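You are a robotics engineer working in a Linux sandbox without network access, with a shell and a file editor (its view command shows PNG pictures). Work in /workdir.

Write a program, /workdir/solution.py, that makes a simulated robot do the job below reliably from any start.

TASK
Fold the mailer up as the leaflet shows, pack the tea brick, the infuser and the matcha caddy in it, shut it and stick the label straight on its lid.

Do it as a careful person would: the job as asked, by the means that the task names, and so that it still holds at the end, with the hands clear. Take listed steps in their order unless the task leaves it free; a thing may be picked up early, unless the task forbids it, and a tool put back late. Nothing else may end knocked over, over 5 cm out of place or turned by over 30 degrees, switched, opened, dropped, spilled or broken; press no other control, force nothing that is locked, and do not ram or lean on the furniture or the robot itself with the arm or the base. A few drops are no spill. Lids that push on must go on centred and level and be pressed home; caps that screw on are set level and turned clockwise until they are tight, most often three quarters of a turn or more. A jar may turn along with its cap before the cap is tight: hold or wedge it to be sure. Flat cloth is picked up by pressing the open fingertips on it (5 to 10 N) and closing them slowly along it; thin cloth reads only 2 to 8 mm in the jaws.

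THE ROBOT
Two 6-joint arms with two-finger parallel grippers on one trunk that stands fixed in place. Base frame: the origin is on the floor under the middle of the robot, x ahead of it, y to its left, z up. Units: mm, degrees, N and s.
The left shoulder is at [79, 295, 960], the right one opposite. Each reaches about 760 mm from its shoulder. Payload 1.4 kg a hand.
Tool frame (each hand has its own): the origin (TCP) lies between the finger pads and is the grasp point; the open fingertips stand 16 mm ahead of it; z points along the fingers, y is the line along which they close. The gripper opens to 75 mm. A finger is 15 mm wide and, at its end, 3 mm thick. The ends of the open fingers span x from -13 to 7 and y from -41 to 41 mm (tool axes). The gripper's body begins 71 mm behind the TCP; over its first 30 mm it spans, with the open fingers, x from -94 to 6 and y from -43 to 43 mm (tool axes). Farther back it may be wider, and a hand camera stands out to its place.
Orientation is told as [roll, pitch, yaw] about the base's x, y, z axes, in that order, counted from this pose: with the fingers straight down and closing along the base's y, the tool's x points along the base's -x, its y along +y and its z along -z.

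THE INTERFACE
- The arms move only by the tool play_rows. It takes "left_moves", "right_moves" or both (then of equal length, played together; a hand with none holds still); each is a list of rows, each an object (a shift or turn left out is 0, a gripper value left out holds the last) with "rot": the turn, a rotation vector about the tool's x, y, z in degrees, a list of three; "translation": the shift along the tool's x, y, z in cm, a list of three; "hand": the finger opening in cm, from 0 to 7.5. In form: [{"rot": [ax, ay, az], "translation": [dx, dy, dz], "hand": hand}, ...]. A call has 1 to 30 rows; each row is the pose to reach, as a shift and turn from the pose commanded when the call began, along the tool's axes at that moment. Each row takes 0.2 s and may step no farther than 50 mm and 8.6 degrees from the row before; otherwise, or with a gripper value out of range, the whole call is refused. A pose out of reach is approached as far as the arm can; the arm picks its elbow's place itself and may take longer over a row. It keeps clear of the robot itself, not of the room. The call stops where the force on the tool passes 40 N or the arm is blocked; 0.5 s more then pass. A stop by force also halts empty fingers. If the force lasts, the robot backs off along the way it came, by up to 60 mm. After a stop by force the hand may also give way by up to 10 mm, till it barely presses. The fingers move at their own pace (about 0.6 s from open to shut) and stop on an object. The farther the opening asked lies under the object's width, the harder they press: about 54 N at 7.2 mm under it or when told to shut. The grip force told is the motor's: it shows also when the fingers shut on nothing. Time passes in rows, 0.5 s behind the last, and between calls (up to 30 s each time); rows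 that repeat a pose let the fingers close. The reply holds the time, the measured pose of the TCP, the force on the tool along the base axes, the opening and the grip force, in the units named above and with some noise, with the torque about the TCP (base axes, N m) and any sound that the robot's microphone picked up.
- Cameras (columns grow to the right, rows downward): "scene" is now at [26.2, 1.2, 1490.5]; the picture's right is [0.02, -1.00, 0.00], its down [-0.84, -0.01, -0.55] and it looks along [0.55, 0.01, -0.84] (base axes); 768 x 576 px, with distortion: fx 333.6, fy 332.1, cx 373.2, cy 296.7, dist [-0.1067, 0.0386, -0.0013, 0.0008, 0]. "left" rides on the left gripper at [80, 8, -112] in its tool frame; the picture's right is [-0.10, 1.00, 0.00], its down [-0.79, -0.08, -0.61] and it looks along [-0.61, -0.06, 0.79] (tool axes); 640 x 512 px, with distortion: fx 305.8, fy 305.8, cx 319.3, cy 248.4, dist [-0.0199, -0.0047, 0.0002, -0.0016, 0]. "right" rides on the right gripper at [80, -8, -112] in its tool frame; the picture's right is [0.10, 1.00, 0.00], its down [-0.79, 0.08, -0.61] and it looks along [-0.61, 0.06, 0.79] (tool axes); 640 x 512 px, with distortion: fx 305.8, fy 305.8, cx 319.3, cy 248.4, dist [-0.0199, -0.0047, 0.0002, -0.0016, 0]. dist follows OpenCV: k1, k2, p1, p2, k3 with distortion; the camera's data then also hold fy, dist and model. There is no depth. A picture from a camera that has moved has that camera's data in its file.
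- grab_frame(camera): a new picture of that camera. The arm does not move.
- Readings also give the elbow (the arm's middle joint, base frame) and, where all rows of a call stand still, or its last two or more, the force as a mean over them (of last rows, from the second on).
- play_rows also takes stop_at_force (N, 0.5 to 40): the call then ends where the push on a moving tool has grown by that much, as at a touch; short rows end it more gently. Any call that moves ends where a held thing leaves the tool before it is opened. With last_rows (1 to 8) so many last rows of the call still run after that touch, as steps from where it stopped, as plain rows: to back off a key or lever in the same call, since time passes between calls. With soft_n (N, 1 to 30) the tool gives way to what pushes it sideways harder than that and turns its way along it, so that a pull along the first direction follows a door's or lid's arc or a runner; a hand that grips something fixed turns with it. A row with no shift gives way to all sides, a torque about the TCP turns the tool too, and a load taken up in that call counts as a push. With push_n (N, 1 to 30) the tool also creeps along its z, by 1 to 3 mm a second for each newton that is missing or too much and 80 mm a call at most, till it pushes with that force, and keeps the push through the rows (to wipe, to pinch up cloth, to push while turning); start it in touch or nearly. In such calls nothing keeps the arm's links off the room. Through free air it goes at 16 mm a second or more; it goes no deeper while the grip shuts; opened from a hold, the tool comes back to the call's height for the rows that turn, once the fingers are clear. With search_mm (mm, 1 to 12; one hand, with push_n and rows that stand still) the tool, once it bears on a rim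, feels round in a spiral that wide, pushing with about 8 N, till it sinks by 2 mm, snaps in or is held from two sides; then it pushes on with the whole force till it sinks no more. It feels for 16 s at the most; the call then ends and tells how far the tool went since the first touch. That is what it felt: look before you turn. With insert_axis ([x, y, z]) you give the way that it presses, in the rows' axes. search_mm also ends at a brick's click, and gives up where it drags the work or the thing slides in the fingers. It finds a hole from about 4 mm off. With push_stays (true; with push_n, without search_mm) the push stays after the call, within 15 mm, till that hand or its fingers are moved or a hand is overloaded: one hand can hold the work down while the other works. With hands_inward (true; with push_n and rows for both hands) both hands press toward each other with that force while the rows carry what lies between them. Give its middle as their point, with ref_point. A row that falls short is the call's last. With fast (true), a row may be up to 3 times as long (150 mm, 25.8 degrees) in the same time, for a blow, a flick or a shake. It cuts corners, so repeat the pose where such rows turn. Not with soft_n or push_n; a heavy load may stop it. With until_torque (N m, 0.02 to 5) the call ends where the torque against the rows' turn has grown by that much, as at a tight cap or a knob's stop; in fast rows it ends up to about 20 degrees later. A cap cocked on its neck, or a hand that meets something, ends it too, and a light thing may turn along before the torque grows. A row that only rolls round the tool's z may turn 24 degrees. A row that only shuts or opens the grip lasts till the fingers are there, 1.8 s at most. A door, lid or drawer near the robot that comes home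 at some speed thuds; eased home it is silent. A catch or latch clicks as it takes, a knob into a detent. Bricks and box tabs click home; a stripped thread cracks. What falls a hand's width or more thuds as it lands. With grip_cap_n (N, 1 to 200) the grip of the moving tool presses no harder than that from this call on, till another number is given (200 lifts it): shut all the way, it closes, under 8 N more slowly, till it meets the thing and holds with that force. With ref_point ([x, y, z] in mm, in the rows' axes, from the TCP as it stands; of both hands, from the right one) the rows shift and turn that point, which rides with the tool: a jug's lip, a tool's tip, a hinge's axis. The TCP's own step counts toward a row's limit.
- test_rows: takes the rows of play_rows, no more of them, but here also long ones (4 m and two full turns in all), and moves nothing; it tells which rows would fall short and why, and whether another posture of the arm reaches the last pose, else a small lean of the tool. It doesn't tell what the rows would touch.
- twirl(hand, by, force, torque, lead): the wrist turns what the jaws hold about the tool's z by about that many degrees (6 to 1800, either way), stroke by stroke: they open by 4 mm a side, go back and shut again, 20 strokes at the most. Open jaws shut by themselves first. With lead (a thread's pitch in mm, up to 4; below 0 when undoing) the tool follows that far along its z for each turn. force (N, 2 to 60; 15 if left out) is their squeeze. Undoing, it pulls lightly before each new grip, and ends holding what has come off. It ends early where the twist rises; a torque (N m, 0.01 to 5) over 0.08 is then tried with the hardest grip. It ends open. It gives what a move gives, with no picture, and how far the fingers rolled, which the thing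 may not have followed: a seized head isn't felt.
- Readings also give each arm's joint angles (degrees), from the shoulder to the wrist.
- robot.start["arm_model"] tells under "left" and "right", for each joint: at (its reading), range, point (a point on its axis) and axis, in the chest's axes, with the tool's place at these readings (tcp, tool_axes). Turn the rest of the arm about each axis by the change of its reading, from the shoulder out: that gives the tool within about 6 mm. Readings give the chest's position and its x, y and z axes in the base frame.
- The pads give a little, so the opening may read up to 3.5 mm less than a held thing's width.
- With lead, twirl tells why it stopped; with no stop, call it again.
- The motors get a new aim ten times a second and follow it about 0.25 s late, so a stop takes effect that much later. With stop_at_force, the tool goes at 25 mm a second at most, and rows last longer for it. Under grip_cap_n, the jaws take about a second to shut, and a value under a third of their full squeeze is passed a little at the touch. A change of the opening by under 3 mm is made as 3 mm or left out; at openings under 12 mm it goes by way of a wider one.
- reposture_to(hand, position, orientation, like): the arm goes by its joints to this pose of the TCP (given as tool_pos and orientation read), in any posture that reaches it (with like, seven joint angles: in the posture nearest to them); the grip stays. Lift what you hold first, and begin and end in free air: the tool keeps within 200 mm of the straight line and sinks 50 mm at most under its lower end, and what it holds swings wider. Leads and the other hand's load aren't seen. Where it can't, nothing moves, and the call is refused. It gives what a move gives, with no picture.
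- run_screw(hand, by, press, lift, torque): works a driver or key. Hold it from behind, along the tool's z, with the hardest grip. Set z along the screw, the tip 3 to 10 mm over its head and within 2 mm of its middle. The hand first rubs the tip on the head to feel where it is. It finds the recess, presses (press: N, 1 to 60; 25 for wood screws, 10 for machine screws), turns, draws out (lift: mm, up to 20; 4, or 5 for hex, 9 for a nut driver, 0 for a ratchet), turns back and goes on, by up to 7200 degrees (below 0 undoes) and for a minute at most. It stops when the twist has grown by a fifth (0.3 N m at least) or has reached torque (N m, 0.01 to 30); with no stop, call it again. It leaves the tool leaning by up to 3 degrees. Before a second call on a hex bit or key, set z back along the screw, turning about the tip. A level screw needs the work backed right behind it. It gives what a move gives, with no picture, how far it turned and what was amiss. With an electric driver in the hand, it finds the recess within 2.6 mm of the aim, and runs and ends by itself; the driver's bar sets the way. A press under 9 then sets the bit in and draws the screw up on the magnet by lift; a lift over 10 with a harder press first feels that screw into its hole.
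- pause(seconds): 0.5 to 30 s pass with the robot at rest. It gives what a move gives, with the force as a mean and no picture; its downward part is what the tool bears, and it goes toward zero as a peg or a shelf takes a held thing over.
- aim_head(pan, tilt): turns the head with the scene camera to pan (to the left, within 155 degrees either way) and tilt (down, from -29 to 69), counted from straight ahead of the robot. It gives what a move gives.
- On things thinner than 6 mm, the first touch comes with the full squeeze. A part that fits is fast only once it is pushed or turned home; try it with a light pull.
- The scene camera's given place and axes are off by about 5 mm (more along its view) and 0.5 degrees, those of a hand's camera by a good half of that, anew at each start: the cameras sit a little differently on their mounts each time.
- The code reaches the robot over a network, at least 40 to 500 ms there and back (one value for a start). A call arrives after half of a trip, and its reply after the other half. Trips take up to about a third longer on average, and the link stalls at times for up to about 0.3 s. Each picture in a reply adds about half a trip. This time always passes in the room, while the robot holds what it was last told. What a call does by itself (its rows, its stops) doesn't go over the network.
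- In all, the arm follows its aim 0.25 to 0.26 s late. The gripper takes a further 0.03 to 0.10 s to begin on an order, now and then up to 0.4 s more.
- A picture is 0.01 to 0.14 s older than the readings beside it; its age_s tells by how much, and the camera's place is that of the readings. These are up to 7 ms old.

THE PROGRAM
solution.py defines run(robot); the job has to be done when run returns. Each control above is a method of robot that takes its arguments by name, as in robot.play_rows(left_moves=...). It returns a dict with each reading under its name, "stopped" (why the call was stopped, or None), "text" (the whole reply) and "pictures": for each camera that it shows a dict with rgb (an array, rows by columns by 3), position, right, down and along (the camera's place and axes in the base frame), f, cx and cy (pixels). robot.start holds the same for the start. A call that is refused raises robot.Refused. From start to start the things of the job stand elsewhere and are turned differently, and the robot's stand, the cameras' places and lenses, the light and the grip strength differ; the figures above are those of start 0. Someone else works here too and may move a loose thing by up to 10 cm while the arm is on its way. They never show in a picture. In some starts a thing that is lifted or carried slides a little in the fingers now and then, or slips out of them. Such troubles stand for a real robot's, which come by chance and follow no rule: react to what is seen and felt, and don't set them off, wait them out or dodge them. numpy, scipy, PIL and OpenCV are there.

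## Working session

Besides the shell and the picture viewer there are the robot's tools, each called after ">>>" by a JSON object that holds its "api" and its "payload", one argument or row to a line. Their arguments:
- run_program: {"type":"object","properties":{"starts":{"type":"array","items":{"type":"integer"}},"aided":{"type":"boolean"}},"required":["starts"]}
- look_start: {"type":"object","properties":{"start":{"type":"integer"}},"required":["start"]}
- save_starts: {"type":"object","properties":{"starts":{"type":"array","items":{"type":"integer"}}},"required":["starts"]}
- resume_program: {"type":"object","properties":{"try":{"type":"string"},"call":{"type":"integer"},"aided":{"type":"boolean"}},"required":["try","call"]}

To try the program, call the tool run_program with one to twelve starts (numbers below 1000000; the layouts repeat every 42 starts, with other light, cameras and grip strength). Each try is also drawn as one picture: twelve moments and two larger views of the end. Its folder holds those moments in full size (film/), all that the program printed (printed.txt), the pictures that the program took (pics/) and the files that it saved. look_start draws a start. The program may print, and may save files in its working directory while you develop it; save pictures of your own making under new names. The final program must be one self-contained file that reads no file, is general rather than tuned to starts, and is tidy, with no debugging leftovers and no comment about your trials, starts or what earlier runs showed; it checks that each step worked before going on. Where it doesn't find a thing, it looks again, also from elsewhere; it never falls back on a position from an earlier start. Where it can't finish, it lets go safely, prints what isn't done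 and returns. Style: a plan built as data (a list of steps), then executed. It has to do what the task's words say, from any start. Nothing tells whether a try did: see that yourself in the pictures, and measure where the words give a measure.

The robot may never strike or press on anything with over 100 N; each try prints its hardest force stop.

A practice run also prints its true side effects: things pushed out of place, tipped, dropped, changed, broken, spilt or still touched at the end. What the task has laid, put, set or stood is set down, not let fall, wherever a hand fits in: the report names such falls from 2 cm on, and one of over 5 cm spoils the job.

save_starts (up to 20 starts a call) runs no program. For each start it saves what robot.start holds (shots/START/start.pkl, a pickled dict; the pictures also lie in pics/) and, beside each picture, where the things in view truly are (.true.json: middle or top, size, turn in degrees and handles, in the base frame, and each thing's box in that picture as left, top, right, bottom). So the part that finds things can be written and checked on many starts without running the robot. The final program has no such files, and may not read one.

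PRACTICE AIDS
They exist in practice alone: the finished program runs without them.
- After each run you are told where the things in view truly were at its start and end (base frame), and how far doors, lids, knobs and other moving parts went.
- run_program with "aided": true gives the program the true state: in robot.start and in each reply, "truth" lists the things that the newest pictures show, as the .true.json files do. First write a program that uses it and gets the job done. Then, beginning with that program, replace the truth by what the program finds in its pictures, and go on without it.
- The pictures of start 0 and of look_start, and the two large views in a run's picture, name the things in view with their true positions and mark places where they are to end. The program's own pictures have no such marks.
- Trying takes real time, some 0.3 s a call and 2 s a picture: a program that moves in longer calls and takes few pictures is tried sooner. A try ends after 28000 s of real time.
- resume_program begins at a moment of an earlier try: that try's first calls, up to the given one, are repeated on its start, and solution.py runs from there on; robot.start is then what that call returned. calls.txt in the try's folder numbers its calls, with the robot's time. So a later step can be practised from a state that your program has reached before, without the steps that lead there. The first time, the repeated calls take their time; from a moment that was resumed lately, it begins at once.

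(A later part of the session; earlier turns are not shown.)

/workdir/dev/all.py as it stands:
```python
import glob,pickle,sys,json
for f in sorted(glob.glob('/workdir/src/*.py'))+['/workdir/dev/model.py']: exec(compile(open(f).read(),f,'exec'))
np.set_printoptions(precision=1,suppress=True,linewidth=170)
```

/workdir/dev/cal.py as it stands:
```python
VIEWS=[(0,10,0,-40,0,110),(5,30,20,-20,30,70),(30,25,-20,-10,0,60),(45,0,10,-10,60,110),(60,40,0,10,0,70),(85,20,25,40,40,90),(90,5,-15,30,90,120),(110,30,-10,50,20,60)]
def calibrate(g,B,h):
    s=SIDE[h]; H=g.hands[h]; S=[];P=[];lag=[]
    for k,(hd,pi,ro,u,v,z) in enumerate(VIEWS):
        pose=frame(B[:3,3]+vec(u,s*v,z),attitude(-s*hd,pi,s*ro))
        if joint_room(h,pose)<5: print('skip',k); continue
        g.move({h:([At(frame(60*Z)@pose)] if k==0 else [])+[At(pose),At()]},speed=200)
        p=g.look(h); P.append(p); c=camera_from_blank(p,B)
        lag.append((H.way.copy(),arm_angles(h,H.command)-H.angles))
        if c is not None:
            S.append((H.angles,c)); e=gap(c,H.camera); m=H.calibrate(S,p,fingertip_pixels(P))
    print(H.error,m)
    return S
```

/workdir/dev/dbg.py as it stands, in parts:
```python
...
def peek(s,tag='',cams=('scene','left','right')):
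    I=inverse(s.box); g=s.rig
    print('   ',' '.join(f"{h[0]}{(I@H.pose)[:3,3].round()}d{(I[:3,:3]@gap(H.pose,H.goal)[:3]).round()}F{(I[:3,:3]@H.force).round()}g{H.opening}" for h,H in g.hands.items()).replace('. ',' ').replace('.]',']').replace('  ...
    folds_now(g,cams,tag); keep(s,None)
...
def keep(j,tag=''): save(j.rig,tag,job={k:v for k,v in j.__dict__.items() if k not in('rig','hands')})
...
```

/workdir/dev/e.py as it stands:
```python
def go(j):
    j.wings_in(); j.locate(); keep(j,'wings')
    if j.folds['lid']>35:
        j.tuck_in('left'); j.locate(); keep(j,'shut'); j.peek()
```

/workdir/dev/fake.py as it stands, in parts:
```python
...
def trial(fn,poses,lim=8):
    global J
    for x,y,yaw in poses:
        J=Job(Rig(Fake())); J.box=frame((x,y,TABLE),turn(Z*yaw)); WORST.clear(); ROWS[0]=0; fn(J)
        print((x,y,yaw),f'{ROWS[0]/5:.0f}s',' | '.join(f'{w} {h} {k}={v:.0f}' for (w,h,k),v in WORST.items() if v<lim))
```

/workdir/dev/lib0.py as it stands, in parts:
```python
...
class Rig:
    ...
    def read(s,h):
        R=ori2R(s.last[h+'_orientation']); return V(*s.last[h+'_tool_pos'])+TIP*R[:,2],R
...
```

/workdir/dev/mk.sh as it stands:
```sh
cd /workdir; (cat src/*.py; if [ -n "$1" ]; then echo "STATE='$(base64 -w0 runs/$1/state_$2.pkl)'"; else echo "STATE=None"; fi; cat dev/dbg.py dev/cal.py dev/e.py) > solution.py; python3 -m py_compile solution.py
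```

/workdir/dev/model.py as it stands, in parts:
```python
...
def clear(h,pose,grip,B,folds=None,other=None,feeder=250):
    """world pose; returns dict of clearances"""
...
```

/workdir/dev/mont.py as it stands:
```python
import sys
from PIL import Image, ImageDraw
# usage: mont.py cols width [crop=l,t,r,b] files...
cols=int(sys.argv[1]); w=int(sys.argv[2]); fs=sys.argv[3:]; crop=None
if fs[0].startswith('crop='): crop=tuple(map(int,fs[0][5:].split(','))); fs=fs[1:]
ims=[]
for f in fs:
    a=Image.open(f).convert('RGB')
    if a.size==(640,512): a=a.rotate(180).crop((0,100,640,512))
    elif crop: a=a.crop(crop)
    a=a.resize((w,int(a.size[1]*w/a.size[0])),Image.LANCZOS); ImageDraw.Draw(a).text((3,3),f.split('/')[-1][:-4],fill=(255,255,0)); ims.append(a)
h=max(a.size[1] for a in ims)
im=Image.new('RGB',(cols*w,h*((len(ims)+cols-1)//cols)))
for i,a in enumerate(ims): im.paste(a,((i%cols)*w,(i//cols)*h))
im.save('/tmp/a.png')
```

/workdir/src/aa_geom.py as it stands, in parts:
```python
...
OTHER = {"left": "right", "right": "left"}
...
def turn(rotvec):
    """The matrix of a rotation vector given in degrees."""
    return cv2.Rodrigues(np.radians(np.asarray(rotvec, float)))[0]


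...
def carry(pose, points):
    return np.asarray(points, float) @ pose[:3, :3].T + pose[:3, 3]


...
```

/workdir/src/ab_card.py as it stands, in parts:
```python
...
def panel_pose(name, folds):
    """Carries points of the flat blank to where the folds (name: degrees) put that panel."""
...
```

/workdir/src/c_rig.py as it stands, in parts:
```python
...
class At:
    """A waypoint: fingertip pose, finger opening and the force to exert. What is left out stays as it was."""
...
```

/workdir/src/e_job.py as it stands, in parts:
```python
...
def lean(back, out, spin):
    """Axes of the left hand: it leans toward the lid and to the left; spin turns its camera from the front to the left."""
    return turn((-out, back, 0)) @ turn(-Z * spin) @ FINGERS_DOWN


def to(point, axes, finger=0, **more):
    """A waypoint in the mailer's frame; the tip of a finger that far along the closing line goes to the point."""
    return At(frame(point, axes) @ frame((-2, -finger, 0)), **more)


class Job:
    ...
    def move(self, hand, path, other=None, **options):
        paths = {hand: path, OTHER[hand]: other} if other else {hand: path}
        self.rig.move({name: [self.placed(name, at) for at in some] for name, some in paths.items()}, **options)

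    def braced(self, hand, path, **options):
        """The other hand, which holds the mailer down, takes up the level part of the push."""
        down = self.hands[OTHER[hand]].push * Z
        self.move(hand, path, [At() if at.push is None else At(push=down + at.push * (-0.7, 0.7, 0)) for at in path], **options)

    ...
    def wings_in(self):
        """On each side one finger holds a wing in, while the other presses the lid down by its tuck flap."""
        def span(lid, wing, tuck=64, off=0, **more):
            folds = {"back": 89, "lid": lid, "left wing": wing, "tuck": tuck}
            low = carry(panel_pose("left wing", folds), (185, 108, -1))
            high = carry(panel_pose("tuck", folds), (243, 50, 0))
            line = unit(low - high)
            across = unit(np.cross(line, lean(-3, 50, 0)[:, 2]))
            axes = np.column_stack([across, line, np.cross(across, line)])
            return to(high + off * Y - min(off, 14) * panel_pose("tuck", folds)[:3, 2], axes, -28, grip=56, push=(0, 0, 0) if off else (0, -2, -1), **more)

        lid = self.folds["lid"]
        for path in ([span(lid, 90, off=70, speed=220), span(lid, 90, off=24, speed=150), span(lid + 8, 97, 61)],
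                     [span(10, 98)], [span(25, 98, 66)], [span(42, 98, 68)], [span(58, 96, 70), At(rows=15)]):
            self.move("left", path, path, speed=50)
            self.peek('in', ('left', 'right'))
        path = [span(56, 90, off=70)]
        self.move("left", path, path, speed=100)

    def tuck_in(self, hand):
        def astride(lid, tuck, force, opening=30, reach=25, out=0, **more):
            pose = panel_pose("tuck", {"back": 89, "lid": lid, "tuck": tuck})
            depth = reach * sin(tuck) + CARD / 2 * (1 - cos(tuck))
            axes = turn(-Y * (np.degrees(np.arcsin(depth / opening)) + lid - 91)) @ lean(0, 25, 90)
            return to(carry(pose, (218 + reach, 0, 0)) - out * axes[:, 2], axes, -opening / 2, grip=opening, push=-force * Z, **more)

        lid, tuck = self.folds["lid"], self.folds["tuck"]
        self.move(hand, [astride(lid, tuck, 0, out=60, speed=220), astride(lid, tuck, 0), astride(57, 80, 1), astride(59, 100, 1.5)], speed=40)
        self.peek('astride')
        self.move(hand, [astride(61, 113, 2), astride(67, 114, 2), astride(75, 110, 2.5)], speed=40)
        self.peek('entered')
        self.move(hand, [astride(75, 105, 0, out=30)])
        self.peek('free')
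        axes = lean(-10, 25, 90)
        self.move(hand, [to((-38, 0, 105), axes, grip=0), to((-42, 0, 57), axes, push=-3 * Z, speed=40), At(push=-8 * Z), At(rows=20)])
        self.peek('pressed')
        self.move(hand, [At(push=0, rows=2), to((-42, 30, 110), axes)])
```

```bash
cd /workdir && sh dev/l
```

```text
== runs/060_start1
    l[ 59 67 154]d[ 1 0 -3]F[ 9 3 -1]g56.1 r[ 59 -67 155]d[ 1 -0 -2]F[ 4 -1 -0]g55.6
286 in b=90 l=-13 t=60 lbe=90 lt=82 li=97 lw=75 rbe=90 rt=81 ri=98 rw=80 (389, 31, 741, 3, 0)
    l[ 22 65 148]d[ 2 -1 -0]F[ 6 2 -1]g56.3 r[ 22 -65 148]d[ 2 1 -0]F[ 7 -0 -1]g55.6
289 in b=91 l=8 t=63 lbe=90 lt=82 li=97 lw=77 rbe=90 rt=81 ri=98 rw=83 (388, 31, 741, 3, 0)
    l[ -2 64 137]d[ 1 -2 2]F[ 6 2 -0]g56.1 r[ -1 -65 136]d[1 1 1]F[6 0 1]g55.6
292 in b=90 l=23 t=64 lo=90 lt=82 li=97 lw=78 ro=90 rt=81 ri=98 rw=82 (388, 31, 741, 3, 0)
    l[-15 64 122]d[ 8 -2 9]F[6 3 2]g56.3 r[-15 -65 121]d[7 1 7]F[ 5 -1 2]g55.8
295 in b=91 l=30 t=83 lo=90 lt=85 li=95 lw=82 ro=90 rt=81 ri=98 rw=88 (388, 31, 741, 3, 0)
    l[-34 61 96]d[ 1 -5 7]F[4 2 2]g56.3 r[-38 -66 89]d[-3 0 -0]F[ 2 -0 -1]g55.6
298 in f=89 b=91 l=38 t=96 lfe=90 lt=93 li=86 lw=89 rfe=90 ro=90 rt=81 ri=98 rw=97 (389, 27, 741, 3, 0)
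301 locate f=89 b=91 l=16 lfe=90 lo=90 lt=93 li=86 lw=62 ro=90 rt=81 rw=62 (389, 27, 741, 3, 0)
SAVED 301 wings t=524 real=50
```

```bash
cd /workdir && python3 dev/mont.py 2 700 $(ls runs/060_start1/pics/*.png | sed -n '3,4p;9,10p')
```

```text
(no output)
```

View /tmp/a.png

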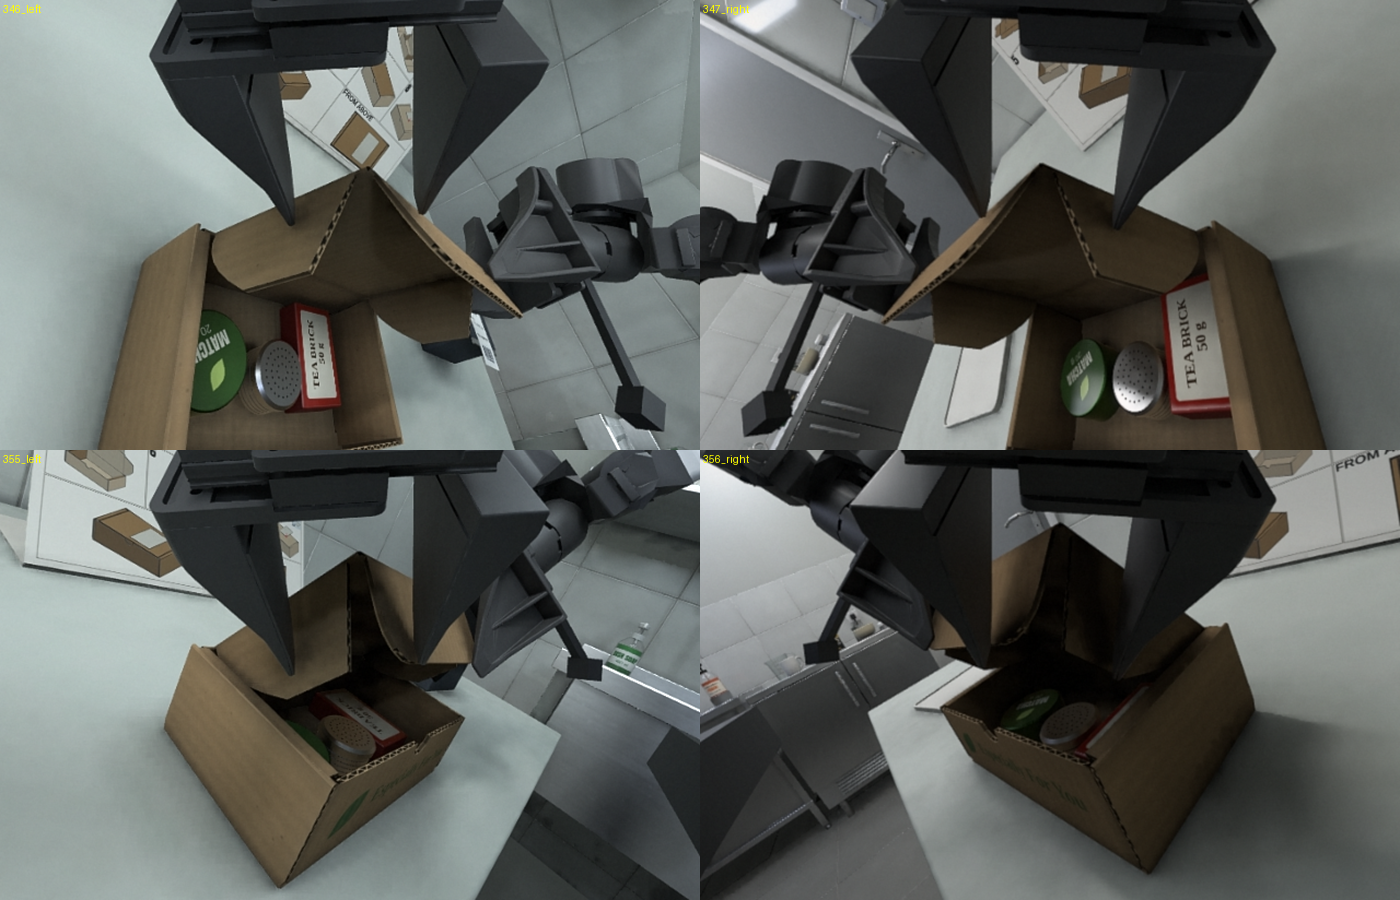

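```bash
cd /workdir && sed -i 's/(185, 108, -1)/(185, 113, -1)/; s/span(lid + 8, 97, 61)/span(lid + 8, 106, 61)/; s/span(10, 98)/span(10, 110)/; s/span(25, 98, 66)/span(25, 110, 66)/; s/span(42, 98, 68)/span(42, 108, 68)/; s/span(58, 96, 70)/span(58, 104, 70)/; s/else (0, -2, -1)/else (0, -2.5, -1)/; s/(243, 50, 0)/(243, 45, 0)/' src/e_job.py && sh dev/mk.sh 057_start1 283
```

```text
(no output)
```

>>> {"api": "resume_program", "payload": {
  "try": "057_start1",
  "call": 283,
  "aided": true
}}

```text
start 1: the program ran to its end; ended at 548 s after 41 calls; force stops 0; side effects: none; picture: runs/061_start1/film.png
truly, at the start (base frame, mm): mailer middle [392.0, -33.0, 741.0], turned -89.0 degrees; tea brick middle [466.0, 345.0, 755.0], turned -75.0 degrees; mailer inside top [396.0, -33.0, 743.0], turned -89.0 degrees; infuser middle [546.0, 365.0, 757.0], turned -79.0 degrees; matcha caddy middle [386.0, 338.0, 757.0], turned -79.0 degrees; label middle [458.0, -340.0, 815.0], turned -92.0 degrees; label feeder middle [498.0, -341.0, 777.0], turned -92.0 degrees; mailer right inner wall middle [396.0, -215.0, 741.0], turned to 0.0 degrees (shut 90.0, open 0.0); mailer right wall top middle [395.0, -185.0, 741.0], turned to 0.0 degrees (shut 90.0, open 0.0); order tray middle [470.0, 349.0, 744.0], turned -79.0 degrees; mailer right front ear middle [313.0, -149.0, 741.0], turned to -0.0 degrees (shut 90.0, open 0.0); mailer right outer wall middle [395.0, -154.0, 741.0], turned to -0.0 degrees (shut 90.0, open 0.0); mailer right back ear middle [476.0, -146.0, 741.0], turned to 0.0 degrees (shut 90.0, open 0.0); mailer front wall middle [309.0, -35.0, 741.0], turned to 0.0 degrees (shut 90.0, open 0.0)
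truly, at the end (base frame, mm): mailer middle [418.0, 29.0, 741.0], turned -91.0 degrees; tea brick middle [428.0, -21.0, 752.0], turned 1.0 degrees; mailer inside top [422.0, 29.0, 743.0], turned -91.0 degrees; infuser middle [410.0, 26.0, 754.0], turned 179.0 degrees; matcha caddy middle [416.0, 84.0, 754.0], turned 121.0 degrees; label middle [458.0, -340.0, 815.0], turned -92.0 degrees; label feeder middle [498.0, -341.0, 777.0], turned -92.0 degrees; order tray middle [470.0, 349.0, 744.0], turned -79.0 degrees; mailer left lid wing middle [420.0, 112.0, 820.0], turned to 87.5 degrees (shut 90.0, open 0.0); mailer left wall top middle [419.0, 119.0, 797.0], turned to 82.0 degrees (shut 90.0, open 0.0); mailer left outer wall middle [419.0, 123.0, 769.0], turned to 89.5 degrees (shut 90.0, open 0.0); mailer left inner wall middle [419.0, 115.0, 770.0], turned to 97.2 degrees (shut 90.0, open 0.0); mailer right lid wing middle [418.0, -54.0, 820.0], turned to 87.5 degrees (shut 90.0, open 0.0); mailer right wall top middle [417.0, -61.0, 797.0], turned to 81.3 degrees (shut 90.0, open 0.0); mailer right outer wall middle [417.0, -64.0, 769.0], turned to 89.5 degrees (shut 90.0, open 0.0); mailer right inner wall middle [417.0, -57.0, 771.0], turned to 97.9 degrees (shut 90.0, open 0.0)
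truly, parts that move: mailer right inner wall turns from 90 (shut) to 0 (open) degrees: 0 at the start, 0 to 97.9 on the way, 97.9 at the end; mailer right wall top turns from 90 (shut) to 0 (open) degrees: 0 at the start, 0 to 81.3 on the way, 81.3 at the end; mailer right front ear turns from 90 (shut) to 0 (open) degrees: -0 at the start, -0 to 89.5 on the way, 89.5 at the end; mailer right outer wall turns from 90 (shut) to 0 (open) degrees: -0 at the start, -0 to 89.6 on the way, 89.5 at the end; mailer right back ear turns from 90 (shut) to 0 (open) degrees: 0 at the start, 0 to 89.5 on the way, 89.5 at the end; mailer front wall turns from 90 (shut) to 0 (open) degrees: 0 at the start, 0 to 89.4 on the way, 89.4 at the end; mailer left lid wing turns from 90 (shut) to 0 (open) degrees: 60.7 at the start, 60.7 to 98 on the way, 87.5 at the end; mailer left wall top turns from 90 (shut) to 0 (open) degrees: 82 at the start, 82 to 82 on the way, 82 at the end
```

```bash
cd /workdir && sh dev/l
```

```text
== runs/061_start1
    l[ 57 60 155]d[ 1 -1 -2]F[ 8 2 -0]g56.1 r[ 57 -60 156]d[ 2 1 -1]F[ 2 -1 0]g55.6
286 in b=90 l=-12 t=60 lbe=90 lt=82 li=97 lw=95 rbe=90 rt=81 ri=98 rw=96 (388, 31, 741, 3, 0)
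    l[ 20 60 148]d[ 2 -0 0]F[5 4 1]g56.1 r[ 20 -60 149]d[ 2 -0 1]F[ 5 -1 1]g55.6
289 in b=91 l=8 t=60 lbe=90 lo=90 lt=82 li=97 lw=94 rt=81 ri=98 rw=96 (388, 31, 741, 3, 0)
    l[ -3 61 137]d[2 1 3]F[5 4 1]g56.1 r[ -2 -60 137]d[ 2 -0 3]F[ 7 -1 1]g55.8
292 in b=91 l=23 t=60 lo=90 lt=82 li=97 lw=93 ro=90 rt=81 ri=98 rw=101 (388, 31, 741, 3, 0)
    l[-26 61 114]d[-1 0 2]F[5 3 0]g56.1 r[-26 -61 112]d[-2 -1 0]F[ 7 -1 -0]g55.8
295 in f=89 b=91 l=42 t=64 lfe=90 lt=82 li=97 lw=98 rfe=90 rt=81 ri=98 rw=101 (388, 31, 741, 3, 0)
    l[-41 61 88]d[-5 0 1]F[4 3 0]g56.3 r[-40 -63 86]d[-4 -1 -0]F[ 3 -2 -1]g55.8
298 in f=89 b=91 l=60 t=64 lfe=90 lo=90 lt=82 li=97 lw=97 rfe=90 rt=81 ri=98 rw=99 (388, 31, 741, 3, 0)
301 locate f=89 b=90 l=35 lfe=90 lo=90 lt=82 li=97 lw=85 ro=90 rt=81 rw=85 (388, 32, 741, 3, 0)
SAVED 301 wings t=524 real=59
    l[-38  2 95]d[-5 4 -4]F[-0 -0 4]g30.1 r[ -25 -334 152]d[ 0 -3 2]F[ 1 0 -1]g55.4
305 astride f=89 b=91 l=64 t=72 lfe=90 lo=90 lt=82 li=97 lw=88 rt=81 ri=98 rw=88 (395, 29, 741, 0, 0)
    l[-40  4 65]d[-4 6 -7]F[ 1 -0 4]g30.1 r[ -25 -335 152]d[ 1 -3 2]F[ 1 -1 -2]g55.4
309 entered f=89 b=91 l=80 t=69 lfe=90 lo=90 lt=82 li=97 lw=88 ro=90 rt=81 ri=98 rw=88 (401, 30, 741, 0, 0)
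    l[-56 12 94]d[2 1 3]F[ 3 -2 -3]g29.9 r[ -25 -335 152]d[ 1 -4 2]F[ 1 0 -1]g55.4
313 free f=89 b=91 l=62 t=60 lfe=90 lo=90 lt=82 li=97 lw=88 ro=90 rt=81 ri=98 rw=88 (401, 30, 741, 0, 0)
    l[-67 25 31]d[-25 27 -26]F[ 0 -0 1]g0.0 r[ -24 -335 153]d[ 1 -4 3]F[ 1 1 -2]g55.4
318 pressed f=89 b=91 l=50 t=60 lfe=90 lo=90 lt=82 li=97 lw=88 rt=81 ri=98 rw=88 (415, 29, 741, 0, 0)
321 locate f=89 b=90 l=46 lfe=90 lo=90 lt=82 li=97 lw=88 ro=90 rt=81 rw=88 (418, 29, 741, -1, 0)
SAVED 321 shut t=547 real=114
    l[-44 292 146]d[-1 -0 -4]F[ 0 1 -1]g0.0 r[ -31 -333 153]d[ 1 -4 3]F[ 1 -0 -1]g55.4
324  f=89 b=90 l=46 lfe=90 lo=90 lt=82 li=97 lw=88 ro=90 rt=81 ri=98 rw=88 (418, 29, 741, -1, 0)
```

```bash
cd /workdir && python3 - <<'E'
s=open('/workdir/src/e_job.py').read()
a=s.index("    def tuck_in")
s=s[:a]+'''    def tuck_in(self, hand):
        def flap(lid, tuck, force, off=0, **more):
            pose = panel_pose("tuck", {"back": 90, "lid": lid, "tuck": tuck})
            return to(carry(pose, (245, 0, -off)), turn(-Y * min(lid + tuck - 110, 50)) @ lean(0, 30, 90), -9, grip=18,
                      push=force * pose[:3, 2], **more)

        holder, axes = OTHER[hand], lean(0, 50, 90)
        self.move(holder, [to((-10, 130, 100), axes, grip=50, speed=220), to((-10, 89, 66), axes), to((-10, 88, 60), axes, speed=25), At(push=-13 * Z)])
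        self.peek('held')
        lid, tuck = self.folds["lid"], self.folds["tuck"]
        self.move(hand, [flap(lid, tuck, 0, off=50, speed=220), flap(lid, tuck, 0), flap(50, 80, 1.5)], speed=40)
        self.peek('flap')
        for row in ((54, 100, 3), (57, 116, 4), (64, 118, 4), (73, 112, 4)):
            self.braced(hand, [flap(*row)], speed=40)
            self.peek('flap')
        self.braced(hand, [flap(73, 100, 0, off=10), flap(60, 80, 0, off=30)])
        self.peek('free')
        self.move(holder, [At(push=0, rows=3), to((-10, 130, 100), axes)])
        axes = lean(-10, 25, 90)
        self.move(hand, [to((-30, 0, 120), axes, grip=0), to((-36, 0, 57), axes, push=-3 * Z, speed=40), At(push=-8 * Z), At(rows=20)])
        self.peek('pressed')
        self.move(hand, [At(push=0, rows=2), to((-42, 30, 110), axes)])
'''
open('/workdir/src/e_job.py','w').write(s)
E
cat > dev/e.py <<'E'
def go(j):
    j.tuck_in('left'); j.locate(); keep(j,'shut'); j.peek()
E
python3 - <<'E'
exec(open('/workdir/dev/fake.py').read())
def f(j):
    j.folds={'lid':35,'back':89,'tuck':60}; WATCH.clear(); j.tuck_in('left')
trial(f,[(388,31,3),(400,0,0),(400,-30,-5)],20)
E
sh dev/mk.sh 061_start1 301
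```

```text
(388, 31, 3) 27s tuck_in:339 r feeder=5 | tuck_in:345>braced:46 r feeder=5 | tuck_in:347>braced:46 r feeder=5 | tuck_in:349 r feeder=5
(400, 0, 0) 27s tuck_in:339 r feeder=5 | tuck_in:342 l J4=17 | tuck_in:345>braced:46 r feeder=5 | tuck_in:347>braced:46 r feeder=5 | tuck_in:349 r feeder=5
(400, -30, -5) 27s tuck_in:339 r feeder=5 | tuck_in:342 l J4=11 | tuck_in:345>braced:46 r feeder=5 | tuck_in:347>braced:46 r feeder=5 | tuck_in:349 r feeder=5
```

>>> {"api": "resume_program", "payload": {
  "try": "061_start1",
  "call": 301,
  "aided": true
}}

```text
start 1: the program ran to its end; ended at 560 s after 40 calls; force stops 0; side effects: none; picture: runs/062_start1/film.png
truly, at the start (base frame, mm): mailer middle [392.0, -33.0, 741.0], turned -89.0 degrees; tea brick middle [466.0, 345.0, 755.0], turned -75.0 degrees; mailer inside top [396.0, -33.0, 743.0], turned -89.0 degrees; infuser middle [546.0, 365.0, 757.0], turned -79.0 degrees; matcha caddy middle [386.0, 338.0, 757.0], turned -79.0 degrees; label middle [458.0, -340.0, 815.0], turned -92.0 degrees; label feeder middle [498.0, -341.0, 777.0], turned -92.0 degrees; mailer right inner wall middle [396.0, -215.0, 741.0], turned to 0.0 degrees (shut 90.0, open 0.0); mailer right wall top middle [395.0, -185.0, 741.0], turned to 0.0 degrees (shut 90.0, open 0.0); order tray middle [470.0, 349.0, 744.0], turned -79.0 degrees; mailer right front ear middle [313.0, -149.0, 741.0], turned to -0.0 degrees (shut 90.0, open 0.0); mailer right outer wall middle [395.0, -154.0, 741.0], turned to -0.0 degrees (shut 90.0, open 0.0); mailer right back ear middle [476.0, -146.0, 741.0], turned to 0.0 degrees (shut 90.0, open 0.0); mailer front wall middle [309.0, -35.0, 741.0], turned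 to 0.0 degrees (shut 90.0, open 0.0)
truly, at the end (base frame, mm): mailer middle [423.0, 33.0, 741.0], turned -89.0 degrees; tea brick middle [435.0, -16.0, 752.0], turned 2.0 degrees; mailer inside top [427.0, 33.0, 743.0], turned -89.0 degrees; infuser middle [416.0, 30.0, 754.0], turned -180.0 degrees; matcha caddy middle [420.0, 88.0, 754.0], turned 122.0 degrees; label middle [458.0, -340.0, 815.0], turned -92.0 degrees; label feeder middle [498.0, -341.0, 777.0], turned -92.0 degrees; order tray middle [470.0, 349.0, 744.0], turned -79.0 degrees; mailer left lid wing middle [424.0, 116.0, 823.0], turned to 87.1 degrees (shut 90.0, open 0.0); mailer left wall top middle [422.0, 123.0, 797.0], turned to 82.0 degrees (shut 90.0, open 0.0); mailer left outer wall middle [422.0, 127.0, 769.0], turned to 89.5 degrees (shut 90.0, open 0.0); mailer left inner wall middle [422.0, 119.0, 770.0], turned to 97.2 degrees (shut 90.0, open 0.0); mailer right lid wing middle [426.0, -50.0, 823.0], turned to 87.1 degrees (shut 90.0, open 0.0); mailer right wall top middle [424.0, -57.0, 797.0], turned to 81.3 degrees (shut 90.0, open 0.0); mailer right outer wall middle [424.0, -61.0, 769.0], turned to 89.5 degrees (shut 90.0, open 0.0); mailer right inner wall middle [424.0, -53.0, 771.0], turned to 97.9 degrees (shut 90.0, open 0.0)
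truly, parts that move: mailer right inner wall turns from 90 (shut) to 0 (open) degrees: 0 at the start, 0 to 97.9 on the way, 97.9 at the end; mailer right wall top turns from 90 (shut) to 0 (open) degrees: 0 at the start, 0 to 81.3 on the way, 81.3 at the end; mailer right front ear turns from 90 (shut) to 0 (open) degrees: -0 at the start, -0 to -0 on the way, -0 at the end; mailer right outer wall turns from 90 (shut) to 0 (open) degrees: -0 at the start, -0 to 89.6 on the way, 89.5 at the end; mailer right back ear turns from 90 (shut) to 0 (open) degrees: 0 at the start, 0 to 89.5 on the way, 89.5 at the end; mailer front wall turns from 90 (shut) to 0 (open) degrees: 0 at the start, 0 to 89.5 on the way, 89.5 at the end; mailer left lid wing turns from 90 (shut) to 0 (open) degrees: 60.7 at the start, 60.7 to 98 on the way, 87.1 at the end; mailer left wall top turns from 90 (shut) to 0 (open) degrees: 82 at the start, 82 to 82 on the way, 82 at the end
```

```bash
cd /workdir && sh dev/l
```

```text
== runs/062_start1
    l[ 5 288 151]d[-2 -1 1]F[ 0 -0 -2]g56.1 r[ -47 -120  13]d[-37 -34 -49]F[ 0 -1 2]g49.5
305 held f=89 b=91 l=34 t=60 li=97 lw=85 rbe=90 ro=90 rt=81 ri=98 rw=85 (388, 32, 741, 3, 0)
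    l[-38 -1 118]d[2 1 5]F[ 3 -4 1]g18.0 r[ -48 -121  12]d[-38 -34 -49]F[-1 -1 -0]g49.5
309 flap f=89 b=90 l=51 t=62 lo=90 lt=82 lw=88 ro=90 rt=81 ri=98 rw=88 (400, 31, 741, 3, 0)
    l[-33 -1 108]d[6 1 5]F[-0 1 6]g18.0 r[ -60 -123  11]d[-50 -36 -51]F[-1 -1 2]g49.5
313 flap f=89 b=91 l=53 t=78 lfe=90 lt=82 lw=88 ro=90 rt=81 ri=98 rw=88 (406, 31, 741, 4, 0)
    l[-22  1 107]d[12 3 11]F[-0 1 5]g18.0 r[ -66 -123  10]d[-56 -37 -52]F[ 3 -0 -0]g49.5
317 flap f=89 b=90 l=54 t=79 lfe=90 lt=82 lw=88 ro=90 rt=81 ri=98 rw=88 (417, 29, 741, 0, 0)
    l[-22 -0 99]d[15 1 15]F[-0 0 5]g18.0 r[ -67 -124  10]d[-57 -37 -52]F[-1 -1 1]g49.5
321 flap f=89 b=90 l=57 t=81 lfe=90 lt=82 lw=88 ro=90 rt=81 ri=98 rw=88 (420, 29, 741, 1, 0)
    l[-27 -1 86]d[14 1 18]F[-0 -0 6]g18.0 r[ -67 -124  10]d[-57 -37 -52]F[-0 -0 2]g49.5
325 flap f=89 b=90 l=62 t=81 lfe=90 lo=90 lt=82 li=97 lw=88 ro=90 rt=81 ri=98 rw=88 (420, 29, 741, 1, 0)
    l[-73 -2 116]d[-1 -1 1]F[-1 0 -3]g18.0 r[ -58 -123  10]d[-48 -36 -51]F[-2 -0 1]g49.5
329 free f=89 b=91 l=36 t=60 lfe=90 lt=82 lw=86 ro=90 rt=81 ri=98 rw=86 (421, 29, 741, 1, 0)
    l[-59 23 31]d[-23 25 -26]F[-0 1 3]g0.0 r[ -11 -130 102]d[-1 -1 0]F[ 0 -0 -2]g49.5
335 pressed f=90 b=91 l=42 t=70 lfe=90 lt=82 li=97 lw=87 ro=90 rt=81 ri=98 rw=87 (423, 33, 741, 1, 0)
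338 locate f=89 b=91 l=43 lfe=90 lo=90 lt=82 li=97 lw=87 ro=90 rt=81 rw=87 (423, 33, 741, 1, 0)
SAVED 338 shut t=559 real=115
    l[-40 288 150]d[-2 -2 -0]F[-4 -2 -3]g0.0 r[ -49 -332 151]d[ 0 -0 1]F[-0 0 -3]g49.5
341  f=89 b=91 l=43 lfe=90 lo=90 lt=82 li=97 lw=87 ro=90 rt=81 ri=98 rw=87 (423, 33, 741, 1, 0)
```

```bash
cd /workdir && ls runs/062_start1/pics | head -8; cat runs/062_start1/pics/$(ls runs/062_start1/pics | grep left.json | head -1); head -c 600 runs/062_start1/calls.txt | tail -3; cat dev/cam.py; python3 dev/mont.py 2 760 $(ls runs/062_start1/pics/*.png | sed -n '2,3p;10,11p')
```

```text
360_scene.json
360_scene.png
362_scene.json
362_scene.png
363_left.json
363_left.png
364_right.json
364_right.png
{"position": [249.6, 378.9, 967.0], "right": [0.3857, 0.921, 0.0545], "down": [0.3113, -0.1856, 0.932], "along": [0.8685, -0.3426, -0.3583], "f": 305.8, "cx": 319.3, "cy": 248.4, "fy": 305.8, "dist": [-0.0199, -0.0047, 0.0002, -0.0016, 0], "model": "radial", "age_s": 0.033}28 42.7 s grab_frame
29 46.0 s play_rows
30 46.2 s grab_frame
import cv2
class Cam:
    def __init__(s,d):
        s.p=np.array(d['position'],float); s.R=Rot.from_matrix(np.array([d['right'],d['down'],d['along']],float).T).as_matrix()
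        s.f=np.array([d['f'],d['fy']]); s.c=np.array([d['cx'],d['cy']]); s.dist=np.array(d['dist'],float); s.rgb=d.get('rgb')
    def project(s,P):
        Q=(np.asarray(P,float)-s.p)@s.R; z=np.maximum(Q[...,2],1); x=Q[...,0]/z; y=Q[...,1]/z
        k1,k2,p1,p2,k3=s.dist; r=np.minimum(x*x+y*y,3); k=1+r*(k1+r*(k2+r*k3))
        return np.stack([x*k+2*p1*x*y+p2*(r+2*x*x),y*k+p1*(r+2*y*y)+2*p2*x*y],-1)*s.f+s.c
    def ray(s,px):
        K=np.array([[s.f[0],0,s.c[0]],[0,s.f[1],s.c[1]],[0,0,1]])
        n=cv2.undistortPointsIter(np.asarray(px,float).reshape(-1,1,2),K,s.dist,None,None,(3,30,1e-6)).reshape(-1,2)
        return np.c_[n,np.ones(len(n))]@s.R.T
    def on_plane(s,px,z):
        d=s.ray(px); return s.p+d*((z-s.p[2])/d[:,2])[:,None]
def load(f):
    import json
    from PIL import Image
    d=json.load(open(f[:-4]+'.json')); d['rgb']=np.array(Image.open(f).convert('RGB')); return Cam(d)
def truth(s):
    import json
    T={}
    for c in ['scene','left','right']:
        for t in json.load(open(f'/workdir/shots/{s}/pics/000_{c}.true.json'))['things']: T[t['name']]=t
    return T
```

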